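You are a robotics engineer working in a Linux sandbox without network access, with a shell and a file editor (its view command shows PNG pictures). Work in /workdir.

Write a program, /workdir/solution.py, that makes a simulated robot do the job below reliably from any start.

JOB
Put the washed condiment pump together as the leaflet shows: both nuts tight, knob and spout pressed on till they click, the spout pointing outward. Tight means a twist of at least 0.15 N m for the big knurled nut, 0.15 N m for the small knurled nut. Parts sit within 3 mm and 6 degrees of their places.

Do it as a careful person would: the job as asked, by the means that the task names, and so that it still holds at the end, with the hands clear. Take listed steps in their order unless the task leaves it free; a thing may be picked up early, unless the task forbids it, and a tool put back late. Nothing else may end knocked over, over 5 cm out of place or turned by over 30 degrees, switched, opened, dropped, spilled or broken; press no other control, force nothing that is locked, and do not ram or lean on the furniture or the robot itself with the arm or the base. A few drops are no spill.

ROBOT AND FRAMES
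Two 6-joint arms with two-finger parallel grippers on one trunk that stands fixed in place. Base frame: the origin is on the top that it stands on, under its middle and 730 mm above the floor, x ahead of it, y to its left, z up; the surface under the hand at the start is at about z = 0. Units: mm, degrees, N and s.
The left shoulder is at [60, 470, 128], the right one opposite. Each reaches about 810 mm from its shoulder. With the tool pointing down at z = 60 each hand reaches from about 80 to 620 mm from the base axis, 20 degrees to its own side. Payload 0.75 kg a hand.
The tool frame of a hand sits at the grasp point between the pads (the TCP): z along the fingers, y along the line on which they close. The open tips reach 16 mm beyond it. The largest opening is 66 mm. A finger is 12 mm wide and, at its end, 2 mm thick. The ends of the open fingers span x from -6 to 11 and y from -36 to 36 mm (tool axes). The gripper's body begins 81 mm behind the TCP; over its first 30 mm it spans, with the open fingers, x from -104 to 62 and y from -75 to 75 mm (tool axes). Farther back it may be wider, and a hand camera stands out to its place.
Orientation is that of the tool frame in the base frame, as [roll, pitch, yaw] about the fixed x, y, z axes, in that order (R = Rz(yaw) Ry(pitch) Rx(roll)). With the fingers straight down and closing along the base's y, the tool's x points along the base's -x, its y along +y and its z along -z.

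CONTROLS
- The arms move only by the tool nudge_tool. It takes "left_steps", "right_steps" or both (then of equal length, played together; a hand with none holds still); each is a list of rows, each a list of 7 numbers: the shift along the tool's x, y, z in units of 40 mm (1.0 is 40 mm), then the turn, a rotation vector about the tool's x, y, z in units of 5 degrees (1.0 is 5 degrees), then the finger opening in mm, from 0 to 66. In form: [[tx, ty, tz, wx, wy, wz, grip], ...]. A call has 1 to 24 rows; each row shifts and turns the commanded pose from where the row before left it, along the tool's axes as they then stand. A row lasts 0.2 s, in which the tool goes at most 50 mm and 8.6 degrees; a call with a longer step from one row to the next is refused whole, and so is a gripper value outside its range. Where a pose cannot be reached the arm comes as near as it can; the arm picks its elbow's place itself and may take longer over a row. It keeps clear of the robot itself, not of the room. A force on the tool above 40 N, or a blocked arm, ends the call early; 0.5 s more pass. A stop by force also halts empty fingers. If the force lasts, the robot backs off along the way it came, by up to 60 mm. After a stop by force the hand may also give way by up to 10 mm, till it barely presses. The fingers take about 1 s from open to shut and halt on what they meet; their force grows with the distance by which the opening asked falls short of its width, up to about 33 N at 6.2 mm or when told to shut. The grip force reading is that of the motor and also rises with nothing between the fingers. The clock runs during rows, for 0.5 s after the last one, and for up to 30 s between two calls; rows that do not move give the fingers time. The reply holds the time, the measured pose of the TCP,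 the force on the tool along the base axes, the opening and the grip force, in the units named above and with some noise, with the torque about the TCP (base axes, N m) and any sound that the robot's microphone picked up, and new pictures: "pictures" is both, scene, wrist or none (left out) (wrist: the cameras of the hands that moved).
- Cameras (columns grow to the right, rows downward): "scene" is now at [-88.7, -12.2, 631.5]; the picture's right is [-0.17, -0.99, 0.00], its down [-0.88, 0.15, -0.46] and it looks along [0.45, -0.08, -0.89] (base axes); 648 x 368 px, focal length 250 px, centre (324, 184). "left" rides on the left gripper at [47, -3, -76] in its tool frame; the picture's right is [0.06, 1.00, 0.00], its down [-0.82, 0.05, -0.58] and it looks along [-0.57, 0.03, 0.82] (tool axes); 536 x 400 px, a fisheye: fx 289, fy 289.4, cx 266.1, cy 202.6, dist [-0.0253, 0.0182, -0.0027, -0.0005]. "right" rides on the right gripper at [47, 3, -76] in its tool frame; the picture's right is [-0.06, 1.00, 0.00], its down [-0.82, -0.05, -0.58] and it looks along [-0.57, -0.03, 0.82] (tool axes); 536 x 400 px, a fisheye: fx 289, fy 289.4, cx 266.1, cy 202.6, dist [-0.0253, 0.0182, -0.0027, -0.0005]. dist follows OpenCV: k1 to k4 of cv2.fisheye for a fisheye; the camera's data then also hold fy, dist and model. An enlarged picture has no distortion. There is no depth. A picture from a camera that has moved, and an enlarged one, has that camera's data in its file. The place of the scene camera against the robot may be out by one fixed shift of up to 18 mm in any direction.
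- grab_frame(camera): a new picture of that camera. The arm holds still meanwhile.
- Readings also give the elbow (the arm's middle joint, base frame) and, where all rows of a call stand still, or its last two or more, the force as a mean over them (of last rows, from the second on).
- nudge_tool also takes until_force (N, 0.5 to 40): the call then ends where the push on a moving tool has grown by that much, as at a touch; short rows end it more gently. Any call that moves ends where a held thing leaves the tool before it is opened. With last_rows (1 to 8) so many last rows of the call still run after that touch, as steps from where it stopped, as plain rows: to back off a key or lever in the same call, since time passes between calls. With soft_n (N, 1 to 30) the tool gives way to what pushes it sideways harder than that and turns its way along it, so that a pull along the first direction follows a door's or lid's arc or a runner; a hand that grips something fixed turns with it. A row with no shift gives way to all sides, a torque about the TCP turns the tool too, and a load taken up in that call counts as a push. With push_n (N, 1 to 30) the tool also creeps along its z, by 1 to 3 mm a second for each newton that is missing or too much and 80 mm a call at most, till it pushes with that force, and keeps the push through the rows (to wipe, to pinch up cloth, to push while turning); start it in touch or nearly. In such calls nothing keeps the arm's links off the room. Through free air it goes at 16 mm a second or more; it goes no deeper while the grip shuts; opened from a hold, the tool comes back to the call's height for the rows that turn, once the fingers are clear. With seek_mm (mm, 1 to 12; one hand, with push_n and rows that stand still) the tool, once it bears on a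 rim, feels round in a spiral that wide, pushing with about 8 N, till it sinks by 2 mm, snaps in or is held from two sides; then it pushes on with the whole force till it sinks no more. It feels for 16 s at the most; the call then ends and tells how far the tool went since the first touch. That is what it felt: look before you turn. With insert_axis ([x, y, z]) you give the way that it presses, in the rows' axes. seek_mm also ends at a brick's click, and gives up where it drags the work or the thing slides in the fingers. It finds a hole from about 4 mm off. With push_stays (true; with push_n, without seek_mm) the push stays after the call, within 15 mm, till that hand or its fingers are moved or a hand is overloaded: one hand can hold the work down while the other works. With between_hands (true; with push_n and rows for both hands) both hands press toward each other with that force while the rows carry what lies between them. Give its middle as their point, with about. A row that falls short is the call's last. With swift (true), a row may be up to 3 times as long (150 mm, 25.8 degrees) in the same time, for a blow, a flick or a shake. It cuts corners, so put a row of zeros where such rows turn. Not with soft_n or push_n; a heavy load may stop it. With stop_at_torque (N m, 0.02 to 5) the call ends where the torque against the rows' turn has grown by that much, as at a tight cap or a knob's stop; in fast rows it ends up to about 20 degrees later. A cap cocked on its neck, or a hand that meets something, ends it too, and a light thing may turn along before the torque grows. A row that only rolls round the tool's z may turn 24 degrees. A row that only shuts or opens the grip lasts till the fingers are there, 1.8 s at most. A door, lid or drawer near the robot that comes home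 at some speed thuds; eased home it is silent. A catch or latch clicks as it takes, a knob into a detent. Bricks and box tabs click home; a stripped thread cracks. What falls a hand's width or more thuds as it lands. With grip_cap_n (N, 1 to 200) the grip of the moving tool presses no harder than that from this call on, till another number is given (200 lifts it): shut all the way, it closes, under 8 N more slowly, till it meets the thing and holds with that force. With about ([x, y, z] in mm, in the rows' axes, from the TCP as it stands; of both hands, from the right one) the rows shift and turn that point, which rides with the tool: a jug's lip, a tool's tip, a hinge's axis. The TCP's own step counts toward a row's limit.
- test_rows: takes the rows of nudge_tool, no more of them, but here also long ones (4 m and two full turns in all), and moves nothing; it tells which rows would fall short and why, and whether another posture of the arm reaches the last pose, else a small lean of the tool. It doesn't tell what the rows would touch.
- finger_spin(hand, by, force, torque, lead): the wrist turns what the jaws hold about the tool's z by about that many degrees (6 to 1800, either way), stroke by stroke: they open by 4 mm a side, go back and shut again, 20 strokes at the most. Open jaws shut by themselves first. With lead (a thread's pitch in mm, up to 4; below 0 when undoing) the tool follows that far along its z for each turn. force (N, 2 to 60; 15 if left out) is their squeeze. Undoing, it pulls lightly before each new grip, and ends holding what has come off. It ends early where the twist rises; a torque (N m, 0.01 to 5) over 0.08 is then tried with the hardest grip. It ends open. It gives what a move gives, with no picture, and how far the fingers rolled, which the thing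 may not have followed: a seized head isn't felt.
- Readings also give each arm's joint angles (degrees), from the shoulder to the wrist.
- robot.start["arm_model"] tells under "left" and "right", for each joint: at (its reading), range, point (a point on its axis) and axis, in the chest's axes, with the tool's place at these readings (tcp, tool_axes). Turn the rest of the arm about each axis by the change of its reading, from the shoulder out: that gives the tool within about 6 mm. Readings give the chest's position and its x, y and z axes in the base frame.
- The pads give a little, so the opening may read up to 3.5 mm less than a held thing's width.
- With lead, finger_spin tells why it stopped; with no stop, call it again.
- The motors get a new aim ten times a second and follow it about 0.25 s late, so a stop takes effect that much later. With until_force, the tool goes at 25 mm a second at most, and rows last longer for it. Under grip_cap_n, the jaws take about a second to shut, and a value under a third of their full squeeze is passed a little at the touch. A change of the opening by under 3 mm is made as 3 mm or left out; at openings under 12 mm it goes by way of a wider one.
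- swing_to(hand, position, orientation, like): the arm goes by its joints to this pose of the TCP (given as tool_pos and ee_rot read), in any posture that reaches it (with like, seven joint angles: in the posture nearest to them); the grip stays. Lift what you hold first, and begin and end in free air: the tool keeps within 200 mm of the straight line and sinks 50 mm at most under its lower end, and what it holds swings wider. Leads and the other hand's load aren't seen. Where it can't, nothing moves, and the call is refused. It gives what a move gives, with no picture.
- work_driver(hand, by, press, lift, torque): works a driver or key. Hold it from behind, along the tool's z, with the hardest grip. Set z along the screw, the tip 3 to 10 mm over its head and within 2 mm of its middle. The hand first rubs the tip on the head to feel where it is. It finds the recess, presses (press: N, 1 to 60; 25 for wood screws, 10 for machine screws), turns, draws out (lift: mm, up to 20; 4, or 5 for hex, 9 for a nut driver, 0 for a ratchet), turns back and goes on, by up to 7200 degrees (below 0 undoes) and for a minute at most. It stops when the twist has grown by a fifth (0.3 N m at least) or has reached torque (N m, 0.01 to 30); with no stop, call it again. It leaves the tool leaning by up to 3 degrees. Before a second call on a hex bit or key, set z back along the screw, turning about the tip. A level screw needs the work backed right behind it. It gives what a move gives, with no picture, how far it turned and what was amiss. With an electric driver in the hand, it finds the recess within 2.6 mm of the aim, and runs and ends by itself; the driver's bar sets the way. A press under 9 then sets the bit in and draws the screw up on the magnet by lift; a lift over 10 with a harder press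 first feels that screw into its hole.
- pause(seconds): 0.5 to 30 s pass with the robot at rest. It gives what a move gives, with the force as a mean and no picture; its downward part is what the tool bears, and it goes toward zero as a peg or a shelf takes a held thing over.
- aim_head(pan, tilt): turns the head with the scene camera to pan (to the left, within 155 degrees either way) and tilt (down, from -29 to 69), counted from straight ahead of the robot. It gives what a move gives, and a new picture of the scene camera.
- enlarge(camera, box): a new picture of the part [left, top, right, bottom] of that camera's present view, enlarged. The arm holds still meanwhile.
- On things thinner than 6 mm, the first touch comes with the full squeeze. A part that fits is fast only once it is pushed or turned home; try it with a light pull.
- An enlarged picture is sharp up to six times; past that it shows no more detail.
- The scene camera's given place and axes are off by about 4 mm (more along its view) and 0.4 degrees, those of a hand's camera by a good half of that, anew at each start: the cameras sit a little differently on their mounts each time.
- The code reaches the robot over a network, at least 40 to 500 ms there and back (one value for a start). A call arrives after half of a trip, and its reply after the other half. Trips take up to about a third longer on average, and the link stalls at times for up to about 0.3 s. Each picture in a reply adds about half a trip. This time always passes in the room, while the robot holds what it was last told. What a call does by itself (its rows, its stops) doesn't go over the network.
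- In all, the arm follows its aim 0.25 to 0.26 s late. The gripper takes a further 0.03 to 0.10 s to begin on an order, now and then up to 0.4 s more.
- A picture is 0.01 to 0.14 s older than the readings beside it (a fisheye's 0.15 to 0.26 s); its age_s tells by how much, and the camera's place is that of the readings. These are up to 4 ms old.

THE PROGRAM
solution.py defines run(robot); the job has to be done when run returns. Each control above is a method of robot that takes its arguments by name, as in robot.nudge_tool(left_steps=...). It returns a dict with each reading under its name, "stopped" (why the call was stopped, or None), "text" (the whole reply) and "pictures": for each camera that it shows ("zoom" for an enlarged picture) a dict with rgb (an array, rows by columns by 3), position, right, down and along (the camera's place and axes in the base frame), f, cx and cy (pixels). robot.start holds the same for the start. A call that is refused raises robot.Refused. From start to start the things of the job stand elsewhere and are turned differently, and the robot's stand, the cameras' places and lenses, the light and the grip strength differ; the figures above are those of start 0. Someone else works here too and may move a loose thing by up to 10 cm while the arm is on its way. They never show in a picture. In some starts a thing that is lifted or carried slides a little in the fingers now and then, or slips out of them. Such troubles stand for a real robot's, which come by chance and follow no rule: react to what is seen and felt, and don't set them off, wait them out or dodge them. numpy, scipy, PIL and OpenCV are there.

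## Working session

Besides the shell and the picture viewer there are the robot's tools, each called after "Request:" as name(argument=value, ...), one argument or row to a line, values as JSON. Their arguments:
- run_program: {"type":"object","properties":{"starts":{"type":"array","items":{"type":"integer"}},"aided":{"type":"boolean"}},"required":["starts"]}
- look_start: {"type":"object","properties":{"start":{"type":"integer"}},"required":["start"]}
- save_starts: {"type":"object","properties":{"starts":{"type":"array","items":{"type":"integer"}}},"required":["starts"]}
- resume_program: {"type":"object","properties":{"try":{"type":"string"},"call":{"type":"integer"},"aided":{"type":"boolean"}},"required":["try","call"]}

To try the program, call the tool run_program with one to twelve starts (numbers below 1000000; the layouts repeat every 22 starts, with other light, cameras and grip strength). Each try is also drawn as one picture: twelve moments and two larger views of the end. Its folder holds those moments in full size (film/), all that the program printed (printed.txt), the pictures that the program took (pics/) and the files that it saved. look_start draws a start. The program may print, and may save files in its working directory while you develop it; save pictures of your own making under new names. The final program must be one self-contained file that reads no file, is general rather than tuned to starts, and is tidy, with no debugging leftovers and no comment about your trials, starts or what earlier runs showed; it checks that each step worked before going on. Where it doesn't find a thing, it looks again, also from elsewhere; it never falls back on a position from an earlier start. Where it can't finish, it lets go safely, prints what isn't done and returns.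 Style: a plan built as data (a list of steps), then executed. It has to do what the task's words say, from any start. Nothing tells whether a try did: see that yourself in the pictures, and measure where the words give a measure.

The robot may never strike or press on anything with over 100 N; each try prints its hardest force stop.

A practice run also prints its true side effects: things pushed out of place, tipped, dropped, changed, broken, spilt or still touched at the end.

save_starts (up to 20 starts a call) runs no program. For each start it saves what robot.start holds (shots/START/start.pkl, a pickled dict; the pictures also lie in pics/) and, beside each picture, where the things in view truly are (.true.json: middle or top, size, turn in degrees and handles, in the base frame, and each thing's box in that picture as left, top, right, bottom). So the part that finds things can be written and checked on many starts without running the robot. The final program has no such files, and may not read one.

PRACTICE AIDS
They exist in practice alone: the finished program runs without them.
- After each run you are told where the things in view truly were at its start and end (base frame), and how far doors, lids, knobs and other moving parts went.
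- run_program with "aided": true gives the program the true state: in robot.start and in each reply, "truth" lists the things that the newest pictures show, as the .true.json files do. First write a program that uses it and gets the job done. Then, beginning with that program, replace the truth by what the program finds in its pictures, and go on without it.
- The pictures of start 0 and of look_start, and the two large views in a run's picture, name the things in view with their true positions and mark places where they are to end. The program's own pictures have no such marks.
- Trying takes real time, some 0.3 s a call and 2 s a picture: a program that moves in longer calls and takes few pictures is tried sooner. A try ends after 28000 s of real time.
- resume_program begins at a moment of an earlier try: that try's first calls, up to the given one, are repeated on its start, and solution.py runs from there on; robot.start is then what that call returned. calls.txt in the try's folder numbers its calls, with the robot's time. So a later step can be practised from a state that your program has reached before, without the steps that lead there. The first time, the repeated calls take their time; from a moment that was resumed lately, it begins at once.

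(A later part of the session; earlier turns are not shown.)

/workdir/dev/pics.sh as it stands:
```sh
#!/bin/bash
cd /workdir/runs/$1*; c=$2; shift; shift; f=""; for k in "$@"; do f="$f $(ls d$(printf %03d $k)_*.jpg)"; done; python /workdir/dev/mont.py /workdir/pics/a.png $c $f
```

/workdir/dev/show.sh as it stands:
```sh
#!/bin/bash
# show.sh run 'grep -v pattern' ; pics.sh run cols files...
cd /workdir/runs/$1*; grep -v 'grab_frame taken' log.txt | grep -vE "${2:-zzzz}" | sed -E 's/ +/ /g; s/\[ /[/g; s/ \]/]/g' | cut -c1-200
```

Request:
run_program(
  starts=[0],
  aided=true,
)

```text
start 0: the program crashed; ended at 571 s after 338 calls; force stops 0; side effects: sp small is still touched; picture: runs/043_start0/film.png
truly, at the start (base frame, mm): pump body middle [364.0, -208.0, 64.0], turned -5.0 degrees; inlet ball middle [406.0, -9.0, 18.0], turned 36.0 degrees; outlet ball middle [464.0, -43.0, 7.0], turned -135.0 degrees; spring middle [428.0, 75.0, 37.0], turned -17.0 degrees; plunger middle [116.0, 1.0, 49.0], turned -24.0 degrees; cover plate middle [451.0, -407.0, 24.0], turned -91.0 degrees; portion collar middle [267.0, -455.0, 16.0], turned 30.0 degrees; portion collar middle [467.0, -265.0, 8.0], turned 19.0 degrees; big knurled nut middle [231.0, -126.0, 11.0], turned -151.0 degrees; small knurled nut middle [331.0, -313.0, 15.0], turned -177.0 degrees; plunger knob middle [213.0, -224.0, 13.0], turned 66.0 degrees; pump spout middle [511.0, 121.0, 17.0], turned 95.0 degrees; divider middle [334.0, 380.0, 36.0], turned -90.0 degrees; dispenser lid middle [439.0, 540.0, 18.0], turned -90.0 degrees; divider middle [334.0, 347.0, 36.0], turned -90.0 degrees; label dispenser middle [304.0, 540.0, 35.0], turned -90.0 degrees
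truly, at the end (base frame, mm): pump body middle [360.0, -210.0, 64.0], turned -9.0 degrees; inlet ball middle [327.0, -204.0, 28.0], turned 23.0 degrees; outlet ball middle [463.0, -42.0, 30.0], turned -135.0 degrees; spring middle [328.0, -204.0, 47.0], turned 94.0 degrees; plunger middle [327.0, -204.0, 125.0], turned 116.0 degrees; cover plate middle [361.0, -209.0, 89.0], turned -9.0 degrees; portion collar middle [267.0, -455.0, 16.0], turned 30.0 degrees; big knurled nut middle [328.0, -204.0, 103.0], turned 98.0 degrees; small knurled nut middle [397.0, -215.0, 100.0], turned 102.0 degrees; plunger knob middle [213.0, -224.0, 13.0], turned 66.0 degrees; pump spout middle [511.0, 121.0, 17.0], turned 95.0 degrees; peg board middle [355.0, 73.0, 16.0], turned -92.0 degrees; leaflet middle [608.0, -170.0, 133.0], turned -90.0 degrees; divider middle [334.0, 380.0, 36.0], turned -90.0 degrees; label dispenser middle [304.0, 540.0, 35.0], turned -90.0 degrees; divider middle [334.0, 347.0, 36.0], turned -90.0 degrees
put the outlet ball into the riser: the outlet ball cannot be put in as it is held
put the outlet ball into the riser: the outlet ball cannot be put in as it is held
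put the outlet ball into the riser: there is no room to set the outlet ball down
put the outlet ball into the riser: the outlet ball cannot be put in as it is held
Traceback (most recent call last):
  File "solution.py", line 2389, in run
    for step in PLAN[1:]: J.carry_out(step)
                          ~~~~~~~~~~~^^^^^^
  File "solution.py", line 2350, in carry_out
    try: _carry(self,step)
         ~~~~~~^^^^^^^^^^^
  File "solution.py", line 2220, in carry_out
    raise Impasse(f"{TRIES} tries have failed")
<run_path>.Impasse: 4 tries have failed
```

```bash
cd /workdir; dev/show.sh 043 'inch miss|glide miss|TEXT|  cal 0.[6-9]|  pump 0.[6-9]|see_load.* 0.[7-9]|close_look.* 0.[7-9]|\] go ' | cut -c1-150 | tail -n +8 | head -150
```

```text
[27 92s] PLAN inlet ball direct right cost 3.6 open 35 tilt -20.0 [53. 38. 74. 0. 49. -12.] [46. -4. 117. -6. 48. 5.] [405. -9. 18.] [331. -204. 105.]
[32 103s] cal 0.50 703 [0.4 -0.84 -0.43 0.09 0.03 0.12] d010_cal.jpg
[38 112s] grip 0 17.3 32.9
[43 125s] OFFSET [11.01 11.28 22.98] lean 0.6
[45 128s] OFFSET [-0.53 0.45 13.36] lean 0.6
[49 135s] grip 27 27.2 0.0
[52 140s] STEP 2 put the spring into the barrel robot 106 s
[52 141s] PLAN spring direct right cost 5.4 open 44 tilt -40.0 [60. 42. 66. -20. 36. 24.] [30. 23. 86. 26. 99. -136.] [426. 75. 37.] [330. -205. 67.]
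[54 147s] cal 0.52 724 [0.77 -1.51 0.09 0.02 -0. 0.05] d018_cal.jpg
[55 149s] close_look spring 0.67 [1.55 1.78 0.09 -0.1 0.05 -61.59] d019_close_look_spring.jpg
[55 151s] FIND ['spring'] 0.3 1s -> spring [428. 78. 37.] tilt 0 a0.43 d020_find.jpg
[58 159s] cal 0.50 678 [-0.23 -0.78 -0.41 0.01 0.01 0.04] d022_cal.jpg
[59 161s] close_look spring 0.69 [-0.7 0.41 0.38 0.16 0.33 7.58] d023_close_look_spring.jpg
[62 165s] grip 0 27.2 32.7
[64 169s] see_load spring 0.67 [0.23 0.08 0.5 -0.11 -0.02 -3.68] d024_see_load_spring.jpg
[68 184s] see_load spring 0.68 [0.47 -0.29 0.53 0.11 0.25 -1.3] d026_see_load_spring.jpg
[68 184s] OFFSET [-14.81 3.22 21.26] lean 0.6
[70 189s] see_load spring 0.68 [0.04 -0.03 0.08 -0.03 0.05 1.52] d028_see_load_spring.jpg
[70 189s] OFFSET [0.61 -0.83 9.35] lean 0.7
[73 196s] see_load spring 0.65 [0.02 0.02 0.13 0.02 -0.02 5.8] d030_see_load_spring.jpg
[73 196s] OFFSET [-0.01 -0.19 -4.9] lean 0.2
[75 201s] grip 36 36.0 0.1
[78 207s] STEP 3 put the plunger into the barrel robot 153 s
[78 209s] PLAN plunger direct right cost 0.6 open 27 tilt 0.0 [84. 27. 80. -3. 74. -129.] [45. 6. 96. -4. 79. 62.] [116. 1. 49.] [330. -205. 78.]
[87 224s] grip 0 10.5 33.1
[93 246s] OFFSET [10.2 -2.73 21.66] lean 0.6
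[95 249s] OFFSET [-0.69 -1.08 8.55] lean 0.4
[98 257s] OFFSET [0.47 0.21 -4.38] lean 0.3
[100 262s] grip 19 18.7 0.1
[102 265s] see_fitted plunger 0.70 [-0.25 -0.17 1.04 -0.04 -0.31 -0.] d042_see_fitted_plunger.jpg
[102 265s] MISFIT plunger [-0.23 -0.19 1.04 -0.01 -0.32 -0.] body [363.46 -207.98] -4.7
[102 265s] STEP 4 lay the cover plate on robot 194 s
[102 265s] PLAN cover plate direct right cost 1.8 open 66 tilt -10.0 [6. 17. 107. 8. 57. -93.] [39. 17. 92. 3. 79. -141.] [450. -406. 24.] [363. -208.
[104 271s] FIND ['outlet ball'] 0.5 0s -> d043_find.jpg
[108 278s] close_look cover plate 0.64 [0.15 -0.02 0.17 0.12 -0.06 -0.03] d045_close_look_cover_plate.jpg
[110 282s] grip 0 57.1 33.9
[115 296s] see_fitted plunger 0.00 [0. 0. 0. 0. 0. 0.] d048_see_fitted_plunger.jpg
[115 296s] OFFSET [2.73 -0.67 17.65] lean 0.3
[117 298s] see_fitted plunger 0.87 [-0.01 -0. 0.01 0.06 -0.17 -0.] d051_see_fitted_plunger.jpg
[117 299s] OFFSET [0.92 2.05 9.94] lean 0.3
[121 306s] OFFSET [-1.07 -0.01 9.62] lean 0.3
[125 314s] OFFSET [1.44 1.37 -0.12] lean 4.3
[125 314s] see_touching cover plate 0.74 [0.06 -0. -0.02 0.01 -0.01 -0.] d057_see_touching_cover_plate.jpg
[127 317s] OFFSET [0.37 0.94 10.59] lean 0.4
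[132 326s] OFFSET [0.98 0.77 0.32] lean 6.0
[132 326s] see_touching cover plate 0.72 [-0.18 0.02 0.04 0.01 0.01 0.01] d062_see_touching_cover_plate.jpg
[134 329s] OFFSET [1.71 -0.38 9.44] lean 3.9
[137 336s] OFFSET [1.47 0.81 -0.31] lean 2.4
[137 336s] see_touching cover plate 0.77 [0.19 -0.02 -0.05 -0.01 -0.02 -0.01] d067_see_touching_cover_plate.jpg
[139 339s] OFFSET [0.98 0.81 8.74] lean 0.1
[142 345s] OFFSET [-1.06 -0.17 -7.33] lean 0.4
[144 348s] OFFSET [0.21 -0.16 9.2] lean 0.2
[148 355s] OFFSET [0.6 0.59 -5.25] lean 0.2
[150 358s] grip 66 66.0 0.1
[152 361s] see_fitted cover plate 0.81 [0.31 -0.02 -0.42 -0.5 0.21 0.02] d077_see_fitted_cover_plate.jpg
[152 361s] MISFIT cover plate [0.62 0.09 -0.42 -0.51 0.17 -0.07] body [362.95 -205.99] -4.8
[152 361s] STEP 5 put the small nut on the riser robot 268 s
[152 363s] PLAN small nut direct right cost 2.2 open 49 tilt 0.0 [31. 5. 125. -3. 51. 88.] [38. 16. 89. -3. 75. 100.] [330. -313. 15.] [400. -210. 101
[163 383s] grip 0 32.0 32.8
[168 395s] OFFSET [8.87 -20.6 18.9] lean 0.9
[170 399s] see_load small nut 0.67 [-0.01 0.04 -0.03 0.34 -0.26 0.02] d084_see_load_small_nut.jpg
[170 399s] OFFSET [-1.39 1.16 8.21] lean 7.6
[174 410s] OFFSET [-0.59 2.14 0.58] lean 0.5
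[174 410s] see_touching small nut 0.78 [-0.01 -0.01 0.02 -0.03 0.02 -0.] d087_see_touching_small_nut.jpg
[176 414s] see_load small nut 0.64 [-0.06 0.09 0.13 0.2 -0.15 0.02] d089_see_load_small_nut.jpg
[176 414s] OFFSET [-1.42 1.31 9.27] lean 7.7
[179 424s] OFFSET [-0.2 -0.57 -7.39] lean 0.9
[181 428s] grip 41 40.8 0.0
[183 431s] see_fitted small nut 0.76 [0.02 0.07 0.22 0.1 -0.07 -0.] d093_see_fitted_small_nut.jpg
[183 431s] MISFIT small nut [0.01 0.07 0.23 0.1 -0.06 0.] body [362.7 -208.01] -4.6
[183 431s] STEP 6 tighten the small nut robot 324 s
[189 443s] roll -236 False j6 -139.6 [0.08 0.01 -0.02] [4.2 3.2 -1.2]
[192 448s] grip 0 32.0 33.1
[192 448s] MISFIT small nut [0. 0. 6. 0. 0. 0.] body [363.11 -208.52] -3.5
[193 453s] roll 280 False j6 140.0 [-0.06 0.27 0.05] [4.2 2.2 0.]
[195 455s] grip 43 42.8 0.1
[196 458s] roll -280 False j6 -139.8 [0.04 -0.11 0.03] [0.4 0.4 -0.6]
[199 461s] grip 0 31.6 32.8
[199 461s] MISFIT small nut [0. -0. 4.44 0. 0. -0.] body [362.41 -209.01] -3.0
[200 468s] roll 280 False j6 139.6 [0.13 0.21 0.05] [-0.2 -0.4 0.4]
[202 470s] grip 43 42.8 0.0
[203 472s] roll -280 False j6 -139.8 [0. 0.03 -0.02] [0.2 -0.1 0.1]
[205 475s] grip 0 30.9 33.3
[205 475s] MISFIT small nut [-0. 0. 2.89 -0. -0. 0.] body [362.39 -209.42] -4.8
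[206 480s] roll 280 False j6 139.4 [-0.09 0.33 0.] [3.6 2.6 3.]
[208 482s] grip 43 42.8 0.1
[209 484s] roll -279 False j6 -139.5 [-0.01 0.05 -0.02] [1. 1.8 -0.3]
[211 487s] grip 0 31.6 32.9
[211 487s] MISFIT small nut [-0. 0. 1.34 -0. 0. -0.] body [361.72 -210.19] -4.6
[213 508s] roll 280 False j6 139.8 [-0.04 0.15 0.06] [0.6 -0.4 -0.5]
[215 510s] grip 43 42.5 0.1
[216 512s] roll -280 False j6 -139.6 [-0.11 0.12 0.01] [4.7 4.8 -0.7]
[218 516s] grip 0 32.0 33.0
[218 516s] MISFIT small nut [0. 0. 0. 0. 0. -0.] body [361.53 -211.16] -4.4
[219 520s] STOPPED nudge_tool stopped in row 7 (right hand): the torque grew by the amount asked; the commanded pose is now the measured one
[219 520s] roll 280 True j6 -105.9 [-0.21 0.02 -0.17] [-2. -0.7 0.3]
[220 521s] bear 8 [0.01 -0.1 -0.09 0. 0.02 0.14] [3.9 2.1 3.2]
[221 522s] roll 2 False j6 -106.1 [-0.16 0.3 0.1] [4.3 2.9 1.3]
[222 523s] roll 2 False j6 -104.7 [-0.01 0.08 0.26] [1.8 0.4 0.3]
[223 524s] roll 2 False j6 -103.2 [0.05 -0.06 0.34] [1.5 -0.4 0.3]
[224 526s] roll 2 False j6 -101.2 [0.08 -0.04 0.29] [1.6 0.6 -0.5]
[225 527s] roll 2 False j6 -99.0 [0.09 -0.08 0.32] [-1.9 -1.7 0.]
[226 529s] roll 2 False j6 -96.6 [0.01 -0.04 0.28] [0. 0.9 0.]
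[227 530s] roll 2 False j6 -94.3 [-0.1 0.14 0.17] [2.8 3.1 -0.9]
[228 532s] roll 2 False j6 -92.1 [-0.08 0.12 0.19] [3.9 4.6 0.2]
[230 534s] grip 43 43.5 0.1
[231 535s] roll -47 False j6 -139.7 [-0.05 0.04 0.02] [2.5 2.7 -1.9]
[236 542s] grip 0 31.3 33.7
[236 542s] MISFIT small nut [0. 0. 0. -0. -0. 0.] body [361.21 -210.1] -6.7
[237 544s] STOPPED nudge_tool stopped in row 2 (right hand): the torque grew by the amount asked; the commanded pose is now the measured one
[237 544s] roll 280 True j6 -139.5 [-0.09 0.02 -0.21] [-1.3 -0.7 -0.2]
[238 546s] bear 8 [-0.01 0.08 -0.11 -0.03 -0. 0.22] [1.6 1.6 8.5]
[239 547s] roll 2 False j6 -139.7 [0.1 -0.03 0.17] [-1.8 -0.2 4.6]
[240 548s] roll 2 False j6 -139.3 [0.08 0.08 0.4] [0. -1.8 3.6]
[242 551s] grip 43 42.8 0.1
[244 554s] see_fitted small nut 0.52 [-0.04 -0.06 0.29 -0.23 0.18 0.] d102_see_fitted_small_nut.jpg
[244 554s] MISFIT small nut [-0.03 -0.07 0.29 -0.26 0.14 0.] body [361.89 -209.12] -8.8
[244 554s] STEP 7 put the big nut on the barrel robot 414 s
[244 556s] PLAN big nut direct right cost 1.5 open 63 tilt 0.0 [65. 17. 109. -3. 55. -133.] [46. 8. 101. -3. 72. -68.] [231. -126. 11.] [329. -204. 10
[248 567s] close_look big nut 0.57 [0.19 -0.33 -0.11 -0.12 0.09 0.] d103_close_look_big_nut.jpg
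[248 567s] FIND ['big nut'] 0.3 0s -> big nut [231. -127. 11.] tilt 0 a0.62 d104_find.jpg
[249 569s] close_look big nut 0.57 [-0.13 -0.22 -0.12 -0.09 0.09 -0.01] d105_close_look_big_nut.jpg
[252 574s] close_look big nut 0.61 [-0.23 -0.34 0.12 -0.09 -0.26 0.04] d106_close_look_big_nut.jpg
[256 579s] grip 0 44.9 32.8
[261 593s] see_fitted plunger 0.53 [-0.07 -0.03 -0.01 -0.91 -0.57 0.] d109_see_fitted_plunger.jpg
[261 594s] OFFSET [-9.27 27.21 37.99] lean 0.9
[264 601s] see_fitted plunger 0.00 [0. 0. 0. 0. 0. 0.] d112_see_fitted_plunger.jpg
[264 601s] OFFSET [1.01 -0.73 8.97] lean 0.2
[268 612s] see_fitted plunger 0.00 [0. 0. 0. 0. 0. 0.] d115_see_fitted_plunger.jpg
[268 612s] OFFSET [0.44 0.21 -4.45] lean 0.2
[270 619s] OFFSET [-0.12 -0.95 9.16] lean 0.0
[273 630s] see_load big nut 0.69 [-0.05 -0.01 0.1 0.01 0.2 -0.] d120_see_load_big_nut.jpg
[273 630s] OFFSET [0.68 0.53 0.33] lean 0.5
[273 630s] see_touching big nut 0.67 [0. -0.01 0.01 0.02 -0.05 -0.] d121_see_touching_big_nut.jpg
[275 635s] see_load big nut 0.69 [0.01 -0.12 0.18 -0.02 0.2 0.03] d123_see_load_big_nut.jpg
[275 635s] OFFSET [0.7 -1.88 9.83] lean 5.3
[279 650s] see_load big nut 0.65 [-0.02 -0.06 0.16 -0.03 -0.18 -0.02] d125_see_load_big_nut.jpg
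[279 650s] OFFSET [-0.19 -0.77 -4.51] lean 0.3
[281 654s] grip 55 54.7 0.1
[283 657s] see_fitted big nut 0.71 [-0.09 -0.01 0.32 0.01 -0.05 0.] d127_see_fitted_big_nut.jpg
[283 657s] MISFIT big nut [-0.09 -0.03 0.32 0.02 -0.05 0.] body [361.65 -208.54] -9.2
[283 657s] STEP 8 tighten the big nut robot 478 s
[288 663s] roll -63 False j6 -140.0 [-0.02 -0.01 0.] [0.1 -0.7 -0.8]
[289 664s] pump 0.55 451 [0.81 1.27 -0.12 -0.01 -0.01 3.06] d129_pump.jpg
[291 668s] grip 0 46.2 33.1
[291 668s] MISFIT big nut [-0. -0. 6. -0. -0. -0.] body [362.32 -207.53] -6.2
[292 673s] roll 280 False j6 139.1 [0.13 -0.3 0.05] [-0.3 0.1 -3.8]
[294 676s] grip 57 57.1 0.0
[295 678s] roll -279 False j6 -139.5 [0.07 -0.15 -0.02] [-3.2 -2. -2.4]
[298 682s] grip 0 46.2 32.7
```

```bash
cd /workdir; ls; ls src dev; wc -l src/*; cat src/10_geom.py src/45_parts.py
```

```text
dev
pics
runs
shots
solution.py
src
start0
dev:
30_vision_old.txt
__pycache__
arm0.py
base.py
build.py
camT.pkl
dbg.py
det.py
ed.py
known.py
lib.py
models.py
mont.py
p.pkl
p1.py
p2.py
p3.py
p4.py
p5.py
p6.py
p7.py
pics.sh
plot.py
show.sh
t1.py
t10.py
t11.py
t12.py
t13.py
t14.py
t15.py
t16.py
t17.py
t18.py
t19.py
t2.py
t20.py
t21.py
t22.py
t23.py
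t24.py
t25.py
t26.py
t27.py
t28.py
t29.py
t3.py
t30.py
t31.py
t32.py
t33.py
t4.py
t5.py
t6.py
t7.py
t8.py
t9.py
trace.py

src:
10_geom.py
20_shapes.py
30_vision.py
40_chain.py
45_parts.py
50_arm.py
60_bench.py
65_grasps.py
70_search.py
75_eyes.py
80_hands.py
90_job.py
   107 src/10_geom.py
   295 src/20_shapes.py
   200 src/30_vision.py
    66 src/40_chain.py
    91 src/45_parts.py
   250 src/50_arm.py
   112 src/60_bench.py
   243 src/65_grasps.py
   240 src/70_search.py
   158 src/75_eyes.py
   220 src/80_hands.py
   285 src/90_job.py
  2267 total
import contextlib
import copy
import functools
import itertools
from collections import namedtuple

import cv2
import numpy as np
from scipy import ndimage
from scipy.linalg import block_diag
from scipy.spatial import ConvexHull, cKDTree
from scipy.spatial.transform import Rotation


class Setback(Exception):
    """A try went wrong; the message says how."""


class Impasse(Exception):
    """The job cannot go on; the message says why."""


# ---------------------------------------------------------------------------
# Geometry. Lengths are in mm, angles in degrees, poses are 4 x 4 matrices.
# ---------------------------------------------------------------------------

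X, Y, Z = np.eye(3)
norm, inverse = np.linalg.norm, np.linalg.inv


def vec(*values):
    return np.array(values, float)


def unit(v):
    return v / np.maximum(norm(v, axis=-1, keepdims=True), 1e-12)


def turn(rotvec):
    return Rotation.from_rotvec(np.radians(rotvec)).as_matrix()


def rotvec_of(R):
    return np.degrees(Rotation.from_matrix(R).as_rotvec())


def angle_between(a, b):
    return np.degrees(np.arctan2(norm(np.cross(a, b)), np.dot(a, b)))


def turn_onto(a, b):
    """The shortest rotation that takes direction a to direction b."""
    return turn(unit(np.cross(a, b)) * angle_between(a, b))


def heading(degrees):
    return vec(np.cos(np.radians(degrees)), np.sin(np.radians(degrees)), 0)


def bearing(v):
    return np.degrees(np.arctan2(v[1], v[0]))


def wrap(degrees):
    return (degrees + 180) % 360 - 180


def frame(p=(0, 0, 0), R=None):
    T = np.eye(4)
    T[:3, 3] = p
    if R is not None:
        T[:3, :3] = R
    return T


def apply(T, points):
    return np.asarray(points, float) @ T[:3, :3].T + T[:3, 3]


def shifted(T, v):
    return frame(T[:3, 3] + v, T[:3, :3])


def about(pivot, R):
    """The motion that turns space by R round a point."""
    return frame(pivot - R @ pivot, R)


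def motion(x, pivot):
    """The motion given by a shift x[:3] and a rotation vector x[3:] round a point."""
    return shifted(about(pivot, turn(x[3:])), x[:3])


def difference(A, B):
    """Shift and rotation vector, in base axes, that take pose B to pose A."""
    return np.r_[A[:3, 3] - B[:3, 3], rotvec_of(A[:3, :3] @ B[:3, :3].T)]


def between(A, B, share):
    d = difference(B, A) * share
    return frame(A[:3, 3] + d[:3], turn(d[3:]) @ A[:3, :3])


def spread(*sigmas):
    return np.diag(np.square(np.array(sigmas, float)))


# ---------------------------------------------------------------------------
# The pump's parts and what stands round them. A part's origin is the middle of
# its foot as it sits in the pump; the spout and the riser point along x.
# ---------------------------------------------------------------------------

BARREL, RISER = vec(-33, 0, 0), vec(37, 0, 0)


def fillet(radius, height, size, top):
    """The profile of a rounded rim."""
    angles = np.radians((90, 60, 30, 0) if top else (0, 30, 60, 90))
    return [(radius - size + size * np.sin(a), height + (-size if top else size) * (1 - np.cos(a))) for a in angles]


def spout_shapes():
    path = [(13.5, 0, 28.3), (47, 0, 32.6), (52, 0, 30), (63.6, 0, 15.2)]
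    cap = Lathe([(14.5, 0), *fillet(14.5, 36, 2.5, True)], rings=[(11.3, 0, -1)])
    return [cap] + [pipe(a, b, 5.4, rims=(False, b is path[-1])) for a, b in zip(path, path[1:])]


def rests(*ways):
    """Rotations in which a thing may lie: each way is (spin, pitch, yaws)."""
    return [turn(Z * yaw) @ turn(Y * pitch) @ turn(Z * spin) for spin, pitch, yaws in ways for yaw in yaws]


def every(degrees, span=360):
    return range(0, span, degrees)


STANDING, INVERTED = (0, 0, [0]), (0, 180, [0])
Kind = namedtuple("Kind", "thing tone rests leaning steady")


def kind(name, shapes, tone, ways, leaning=(), steady=(STANDING,)):
    """ways: how the thing may lie on the flat; leaning: how on a board's edge; steady: how it may be set down."""
    return name, Kind(Thing(name, shapes), tone, rests(*ways), rests(*leaning), rests(*steady))


COLLAR = [drum(12, 0, 15, rings=[(6.3, 15, 1), (6.3, 0, -1)])], "yellow", [STANDING, (0, 90, every(30, 180))], \
    [(0, 26, every(45))]
LEAFLET = [Slab(np.array(oblong(300, 420)) - (150, 0), -3, 0)], "white", [(0, 119.5, range(-42, 43, 3))]
KINDS = dict([
    kind("body", [Slab(oblong(134.4, 74.5, 18), 0, 17.8),
                  drum(20.9, 17.8, 85, place=frame(BARREL)),
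                  drum(18, 85, 107, rings=[(15.3, 107, 1)], place=frame(BARREL)),
                  drum(13.9, 17.8, 85, place=frame(RISER)),
                  drum(11, 85, 128, rings=[(7.6, 128, 1)], place=frame(RISER))], None, [(0, 0, every(10))]),
    kind("cover plate", [Slab(oblong(148, 58), 0, 8, holes=[(BARREL[0], 0, 18.9), (RISER[0], 0, 11.8)])],
         "black", [(0, 0, every(6))], steady=[(0, 0, every(45))]),
    kind("inlet ball", [Ball(9.5)], "white", [STANDING]),
    kind("outlet ball", [Ball(7)], "red", [STANDING]),
    kind("first collar", *COLLAR),
    kind("second collar", *COLLAR),
    kind("knob", [Lathe(fillet(18.8, 12.2, 2.7, False) + fillet(18.8, 26, 2.7, True)),
                  drum(10.8, 0, 12.2, rings=[(6.1, 0, -1)], rims=(True, False))], "black",
         [STANDING, INVERTED, (0, 90, every(20)), (0, 58, every(30))], [(0, 22, every(60))],
         [STANDING, (0, 90, every(45))]),
    kind("big nut", [drum(23.5, 0, 21, rings=[(6.3, 21, 1), (18.4, 0, -1)])], None,
         [STANDING, INVERTED, (0, 90, every(30))], [(0, 13, every(60))], [STANDING, (0, 90, every(45))]),
    kind("small nut", [drum(16.5, 0, 14, rings=[(11.4, 14, 1), (11.4, 0, -1)])], None,
         [STANDING, (0, 90, every(30, 180))], [(0, 18, every(60))]),
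    kind("plunger", [Lathe([(14, 0), (14.9, 1), (14.9, 16.3)], rings=[(14.9, 6, 0), (14.9, 9.6, 0)]),
                     Lathe([(5.9, 16.3), (5.9, 96.5), (4.9, 97.5)])], "white",
         [STANDING, (0, 96.3, every(10))], steady=[STANDING, (0, 96.3, every(45))]),
    kind("spout", spout_shapes(), None,
         [(0, 0, every(20)), (0, 178, every(12)), (82, 90, every(12)), (-82, 90, every(12))],
         [(side * spin, pitch, every(12)) for side in (1, -1) for spin, pitch in ((86, 76), (86, 108), (97, 90))],
         [(82, 90, every(45)), (-82, 90, every(45)), (0, 178, every(45))]),
    kind("spring", [Coil(12.85, 1.1, np.interp(np.arange(199) / 22, (0.75, 8.25), (1.15, 56.85)), 22)], None,
         [(0, 0, every(45)), (0, 90, every(12)), (180, 90, every(12, 180))], steady=[STANDING, (0, 90, every(45))]),
    kind("peg board", [Slab(oblong(169, 219), 0, 8),
                       drum(10.3, 8, 32.5, place=frame((-40, 75.3, 0))),
                       drum(9.3, 8, 25, place=frame((-45, 0.3, 0))),
                       drum(20.1, 8, 19.7, rings=[(15.9, 19.7, 1)], place=frame((40, 5.4, 0))),
                       drum(11, 8, 10.5, rings=[(7, 10.5, 1)], place=frame((-45, -70, 0))),
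                       drum(8.8, 8, 10, rings=[(5, 10, 1)], place=frame((40, -70, 0)))], "blue", [(0, 0, every(3))]),
    kind("drying board", [Slab(oblong(189, 229), 0, 8)]
         + [Slab(np.array(oblong(8, 68)) + (x, 74), 8, 20) for x in (-60, 60)], "blue", [(0, 0, every(3))]),
    kind("first leaflet", *LEAFLET),
    kind("second leaflet", *LEAFLET),
])
BOARDS, LEAFLETS = ("peg board", "drying board"), ("first leaflet", "second leaflet")
PARTS = [name for name in KINDS if name not in BOARDS + LEAFLETS]

POLE = Thing("trunk", [pipe((0, 0, 30), (-150, 0, 560), 30)])
FOOT = Thing("trunk foot", [drum(50.3, 0, 32.6, rims=(False, True))], frame((1.8, 0.3, 0)))
ARM_PLATE = Thing("arm plate", [Slab([111.3 * heading(22.5 + 45 * k)[:2] for k in range(8)], 0, 6)])
ARM_TURRET = Thing("arm turret", [drum(72, 6, 80), block((-300, -85), (-70, 70), (0, 60))])
STAND = [FOOT] + [ARM_PLATE.at(frame((60, y, 0))) for y in (470, -470)]
ARM_BASE = Thing("arm base", [drum(105, 0, 6), drum(72, 6, 80)], STAND[2].T)
UPRIGHTS = [POLE] + [ARM_TURRET.at(plate.T) for plate in STAND[1:]]
```

```bash
cd /workdir; cat src/50_arm.py src/60_bench.py
```

```text
# ---------------------------------------------------------------------------
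# An arm: where its tool truly is, and how to get it where it should be.
# ---------------------------------------------------------------------------

FRICTION = vec(0.14, 0.72, 0.45, 0.17, 0.22, 0.1)
JERK = vec(0.6, 0.15, 0.55, 0.2, 0.25, 0.1)
STIFFNESS = vec(4500, 4500, 4500, 2000, 2000, 2000)  # N mm a degree
TIP = 16.5
PAD = vec(2, 0, 0)
WIDEST = 66.0
HAND = [block((-18, 18), (-75, 75), (-100, -76)), block((-110, -60), (-28, 28), (-135, -98)),
        block((38, 62), (-14, 14), (-94, -68)), block((-62, 45), (-22, 22), (-130, -84)),
        block((-35, 35), (-32, 32), (-210, -130))]


def finger(side, opening):
    sections = ((TIP, (-4, 8.5), (0, 2.5)), (-35, (-20, 22), (2, 24)), (-52, (-25, 27), (4, 27)),
                (-78, (-20, 20), (7, 27)))
    return Hull([(x, side * (opening / 2 + u), z) for z, xs, us in sections for x in xs for u in us])


@functools.lru_cache(maxsize=None)
def jaws(opening):
    return Thing("fingers", [finger(1, opening), finger(-1, opening)])


class Link:
    """The robot's controls, its latest readings, and how many snaps it has heard."""

    def __init__(self, robot):
        self.robot, self.now, self.snaps = robot, robot.start, 0

    def __call__(self, control, **arguments):
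        try:
            reply = getattr(self.robot, control)(**arguments)
        except self.robot.Refused as refusal:
            raise Setback(f"the robot refused a move ({refusal})") from refusal
        self.now = {**self.now, **reply}
        self.snaps += "snap" in reply["text"]
        return reply


class Arm:
    """errors holds the offsets of the joints, of the arm's base and of the camera's mount, as the
    camera has shown them so far. lag is how far the joints' aims lie from where they come to rest."""

    def __init__(self, link, side):
        self.link, self.side = link, side
        start = link.robot.start
        self.chain = Chain(start["arm_model"][side], start["chest position"])
        self.aim = self.read_pose
        self.lag = vec(0, -0.5, -0.5, 0, 0.1, 0)
        self.grip = min(WIDEST, self.width)
        self.lens = View(start["pictures"][side])
        self.mount = inverse(self.read_pose) @ self.lens.told
        self.errors = np.zeros(18)
        self.doubt = spread(1.5, 1.5, 1.5, 3, 3, 3, 5, 5, 5, 0.3, 0.3, 0.3, 2.5, 2.5, 2.5, 0.3, 0.3, 0.3)
        self.held = None

    def reading(self, name):
        return np.array(self.link.now[f"{self.side}_{name}"], float)

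    @property
    def width(self):
        return float(self.reading("width"))

    @property
    def read_pose(self):
        return frame(self.reading("tool_pos"), Rotation.from_euler("xyz", self.reading("ee_rot"), True).as_matrix())

    @property
    def q(self):
        """The joint angles, made finer by the tool's reading."""
        q = self.reading("joint angles")[JOINTS] * self.chain.signs
        weight = vec(1, 1, 1, 1.4, 1.4, 1.4) * 0.7
        J = self.chain.jacobian(q) * weight[:, None]
        return q + np.linalg.solve(J.T @ J + np.eye(6), J.T @ (difference(self.read_pose, self.chain.pose(q)) * weight))

    def pose_at(self, q, errors=None):
        errors = self.errors if errors is None else errors
        return motion(errors[6:12], self.chain.shoulder) @ self.chain.pose(q + errors[:6])

    def camera_at(self, q, errors=None):
        errors = self.errors if errors is None else errors
        return self.pose_at(q, errors) @ self.mount @ motion(errors[12:], 0 * Z)

    @property
    def tool(self):
        return self.pose_at(self.q)

    @property
    def fingers(self):
        return jaws(round(self.width)).at(self.tool)

    @property
    def load(self):
        """The held thing, in the base frame."""
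        return self.held.moved(self.tool)

    def postures(self, T):
        """The joint angles that bring the tool to poses; NaN where the arm is not at ease."""
        q = self.chain.postures(inverse(motion(self.errors[6:12], self.chain.shoulder)) @ T) - self.errors[:6]
        q[..., 5] = wrap(q[..., 5])
        easy = (self.chain.room(q) > 3) & (q[..., 2] > 30) & (np.abs(q[..., 3]) < 135) & (q[..., 4] > 12)
        return np.where(easy[..., None], q, np.nan)

    def line(self, q, T, mm=10.0):
        """Joint angles along the straight way from posture q to a pose, or None."""
        begin = self.pose_at(q)
        way = difference(T, begin)
        count = int(max(norm(way[:3]) / mm, norm(way[3:]) / 5)) + 1
        path = self.postures(np.array([between(begin, T, (k + 1) / count) for k in range(count)]))
        return list(path) if (np.abs(np.diff([q, *path], axis=0)) < 25).all() else None

    def sweep(self, a, b, mm=30.0):
        """Joint angles along the way from one posture to another."""
        poses = [self.chain.pose(q) for q in np.linspace(a, b, 9)]
        steps = np.array([difference(*pair) for pair in zip(poses, poses[1:])])
        count = int(8 * max(norm(steps[:, :3], axis=1).max() / mm, norm(steps[:, 3:], axis=1).max() / 6)) + 1
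        return list(np.linspace(a, b, count + 1)[1:])

    def send(self, rows, **options):
        """Plays rows. Tells whether they ended at a stop that the options ask for."""
        for first in range(0, len(rows), 24):
            width = self.width
            reply = self.link("nudge_tool", **{f"{self.side}_steps": rows[first:first + 24]}, **options)
            if reply["stopped"]:
                self.aim = self.read_pose
                if not options:
                    raise Setback(f"the {self.side} arm was {reply['stopped']}")
                return True
            if self.held is not None and self.width < width - 5:
                raise Setback(f"the {self.held.name} has slipped")
        return False

    def play(self, aims):
        """Sends the tool's aim through the poses. The robot rounds the rows, so the aim is rounded too."""
        rows = []
        for aim in aims:
            way = difference(aim, self.aim)
            for left in range(int(max(norm(way[:3]) / 48, norm(way[3:]) / 8.3)) + 1, 0, -1):
                step = inverse(self.aim) @ between(self.aim, aim, 1 / left)
                shift, twist = np.round(step[:3, 3], 1), np.round(rotvec_of(step[:3, :3]), 2)
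                self.aim = self.aim @ frame(shift, turn(twist))
                rows.append([*(shift / 40).tolist(), *(twist / 5).tolist(), self.grip])
        self.send(rows)

    def follow(self, path, learn=0.4):
        """Drives the joints along a path, each aimed ahead by its friction, then takes the strain off."""
        begin = self.q
        ahead = FRICTION * np.clip(np.diff([begin, *path], axis=0) / 0.03, -1, 1)
        aims = [begin + ahead[0], *(path + ahead), path[-1] + ahead[-1], path[-1]]
        self.play([self.chain.pose(q + self.lag) for q in aims])
        moved = np.ptp([begin, *path], axis=0) > 0.02
        self.lag = self.lag + learn * np.where(moved, 1, 0.5) * np.clip(path[-1] - self.q, -1, 1)

    def swing(self, T):
        angles = Rotation.from_matrix(T[:3, :3]).as_euler("xyz", True)
        self.link("swing_to", hand=self.side, position=T[:3, 3].tolist(), orientation=angles.tolist())
        self.aim = T

    def rest(self):
        self.play([self.chain.pose(self.q + self.lag)])

    def bear_down(self, q, newtons):
        """Aims the joints so that, at rest on something in posture q, the hand pushes straight down."""
        torques = -newtons * np.degrees(self.chain.jacobian(q)[2])
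        self.play([self.chain.pose(q + self.lag + torques / STIFFNESS)] * 2)

    def glide(self, T, mm=10.0, learn=0.4):
        path = self.line(self.q, T, mm)
        if path is None:
            raise Setback("the arm does not reach there")
        self.follow(path, learn)

    def trace(self, poses, rows):
        """Goes through poses that lie close together, in so many rows from each to the next."""
        stages = [self.q, *self.postures(np.array(poses))]
        if np.isnan(stages).any():
            raise Setback("the arm does not reach there")
        path = [q for a, b in zip(stages, stages[1:]) for q in np.linspace(a, b, rows + 1)[1:]]
        self.follow(path, learn=0)

    def inch(self, T, point, swivel):
        """A small move by as few joints as will do, since each sticks and slips. What counts is a
        point in the tool's frame; swivel is the mm that a degree's turn about the vertical is worth."""
        q, tool = self.q, self.tool
        weight = vec(1, 1, 0.6, 0.3, 0.3, swivel)
        wanted = np.r_[apply(T, point) - apply(tool, point), difference(T, tool)[3:]] * weight
        J = self.chain.jacobian(q + self.errors[:6])
        J[:3] += np.radians(np.cross(J[3:].T, tool[:3, :3] @ point)).T
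        J *= weight[:, None]
        options = []
        for used in itertools.product((0, 1), repeat=6):
            step = np.linalg.solve((J * used).T @ (J * used) + 0.005 * np.eye(6), (J * used).T @ wanted)
            options.append((norm(wanted - J @ step) ** 2 + norm(JERK * used) ** 2, step))
        step = min(options, key=lambda option: option[0])[1]
        self.follow(list(np.linspace(q, q + step, int(norm(wanted[:3]) / 1.5) + 2)[1:]))

    def settle(self, T, point=PAD, mm=0.6, swivel=0.1, tries=4):
        for _ in range(tries):
            miss = np.r_[apply(T, point) - apply(self.tool, point), difference(T, self.tool)[5]]
            if norm(miss * (1, 1, 0.3, swivel)) < mm:
                break
            self.inch(T, point, swivel)

        self.grip = float(np.clip(opening, 0, WIDEST))
        self.play([self.aim])

    def roll(self, degrees, step=23.0, **options):
        """Turns the hand about its own axis alone. Tells whether it was stopped."""
        count = int(abs(degrees) / step) + 1
        twist = round(degrees / count, 2)
        self.aim = self.aim @ frame(R=turn(Z * twist * count))
        return self.send([[0, 0, 0, 0, 0, twist / 5, self.grip]] * count, **options)

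    def view(self, around=None):
        """A picture from the hand's camera: whole, or enlarged round some points."""
        camera = self.camera_at(self.q)
        if around is None:
            return View(self.link("grab_frame", camera=self.side)["pictures"][self.side], camera)
        self.lens.T, size = camera, self.lens.size
        pixels = np.clip(self.lens.project(around), 0, size)
        half = np.clip(np.ptp(pixels, axis=0).max() / 2 + 15, 80, 150)
        middle = np.clip((pixels.min(0) + pixels.max(0)) / 2, half, size - half)
        box = [int(edge) for edge in (*(middle - half), *(middle + half))]
        return View(self.link("enlarge", camera=self.side, box=box)["pictures"]["zoom"], camera)

    def calibrate(self, view, things, hiders, rolls=(0,)):
        """Corrects the arm's errors, and the view's pose, by things whose places are known. Tells
        whether they show well enough for that."""
        q = self.q
        camera = self.camera_at(q)
        H = np.transpose([difference(self.camera_at(q, self.errors + 0.01 * e), camera) * 100 for e in np.eye(18)])
        lever = np.eye(6)
        lever[:3, 3:] = np.radians(np.cross(np.eye(3), view.eye - view.on_level(view.centre, 0)[0])).T
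        doubt = H @ self.doubt @ H.T + spread(0.3, 0.3, 0.3, 0.08, 0.08, 0.08) \
            + lever @ spread(0.5, 0.5, 0.4, 0.15, 0.15, 0.2) @ lever.T
        found = sight(things, view, view.eye, doubt, hiders, rolls)
        if found.share < 0.55 or found.count < 60:
            return False
        shown = difference(inverse(found.move) @ camera, camera)
        gain = self.doubt @ H.T
        self.errors = self.errors + gain @ np.linalg.solve(doubt, shown)
        self.doubt = self.doubt - gain @ found.information @ np.linalg.solve(np.eye(6) + doubt @ found.information, gain.T)
        view.T = self.camera_at(q) @ inverse(camera) @ view.T
        return True


# ---------------------------------------------------------------------------
# What is on the bench, and how much room it leaves to a hand.
# ---------------------------------------------------------------------------

BOARD_TOP, RAIL_TOP = 8.0, 20.0


class Bench:
    """things: all that has been found, by name. fitted: the parts that are in the pump.
    doubted: things that are no longer where they were last seen. clutter: points that stand for
    whatever else is on the table."""

    def __init__(self):
        self.things = {}
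        self.fitted = ["body"]
        self.doubted = set()
        self.clutter = np.zeros((0, 3))

    @property
    def pump(self):
        return [self.things[name] for name in self.fitted if name in self.things]

    def others(self, *names):
        return [thing for name, thing in self.things.items() if name not in names]

    def lost(self, names):
        return [name for name in names if name in self.doubted or name not in self.things]

    def in_pump(self, place):
        """The pose of a part that sits at this place in the body's frame."""
        return self.things["body"].T @ frame(place)

    def kind(self, name):
        """What to look for under a name: the body comes with all that is in it."""
        if name != "body" or len(self.pump) < 2:
            return KINDS[name]
        back = inverse(self.things[name].T)
        return KINDS[name]._replace(thing=Thing(name, [thing.moved(back) for thing in self.pump]))

    def without(self, names):
        other = copy.copy(self)
        other.things = {thing.name: thing for thing in self.others(*names, *self.fitted * ("body" in names))}
        return other

    def put(self, thing):
        """Notes where a thing has been found."""
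        if thing.name == "body" and self.pump:
            self.move_pump(thing.T @ inverse(self.things["body"].T))
        else:
            self.things[thing.name] = thing
        self.doubted.discard(thing.name)

    def move_pump(self, move):
        for thing in self.pump:
            self.things[thing.name] = thing.moved(move)

    def floor(self, points, margin=0.0, rails=False):
        """The height of the table or of a board under points."""
        height = np.zeros(points.shape[:-1])
        for board in (self.things[name] for name in BOARDS if name in self.things):
            for slab in board.shapes if rails else board.shapes[:1]:
                if isinstance(slab, Slab):
                    height[slab.covers(apply(inverse(board.T), points), margin)] = slab.high
        return height

    def uneven(self, point, radius):
        """Whether a board's edge runs near a point."""
        return bool(np.ptp(self.floor(point + circle(radius, 10)[0] * radius)))

    def collides(self, thing):
        """Whether a thing would reach well into another."""
        rivals = self.others(*BOARDS) if thing.name in PARTS else self.others()
        pairs = [pair for other in rivals for pair in itertools.permutations((thing, other))]
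        return any(a.contains(b.beads()).mean() > 0.08 for a, b in pairs)

    def beads(self, *but):
        """Points on all that rises above the floor."""
        clouds = [self.clutter] + [thing.beads() for thing in (POLE, FOOT, ARM_BASE)]
        for thing in self.others(*but):
            cloud = thing.beads()
            clouds.append(cloud[cloud[:, 2] > BOARD_TOP + 1] if thing.name in BOARDS else cloud)
        return np.concatenate(clouds)


def distance_to(hull, points):
    return (points @ hull.normals.T - hull.offsets).max(1).min(initial=100.0)


def hand_room(T, opening, beads):
    """How far the points lie from the fingers and from the rest of the hand, beyond what each needs."""
    points = apply(inverse(T), beads)
    points = points[(np.abs(points - (-20, 0, -95)) < (130, 115, 150)).all(1)]
    points[:, 1] = np.abs(points[:, 1])
    behind = points[points[:, 2] < -40]
    return min(distance_to(jaws(opening).shapes[0], points) - 2, *(distance_to(part, behind) - 7 for part in HAND))


def floor_room(T, opening, bench):
    """The same for the floor, and for many poses at once."""
    rooms = []
    for shapes, need in ((jaws(opening).shapes, 1.5), (HAND, 7)):
        corners = np.concatenate([shape.corners for shape in shapes])
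        points = corners @ np.swapaxes(T[..., :3, :3], -1, -2) + T[..., None, :3, 3]
        rooms.append((points[..., 2] - bench.floor(points, 1.5)).min(-1) - need)
    return np.minimum(*rooms)


def forearm_room(arm, q, tree):
    elbow, wrist = arm.chain.skeleton(q + arm.errors[:6])[0][[2, 4]]
    return tree.query(np.linspace(elbow, wrist, 10))[0].min() - 45
```

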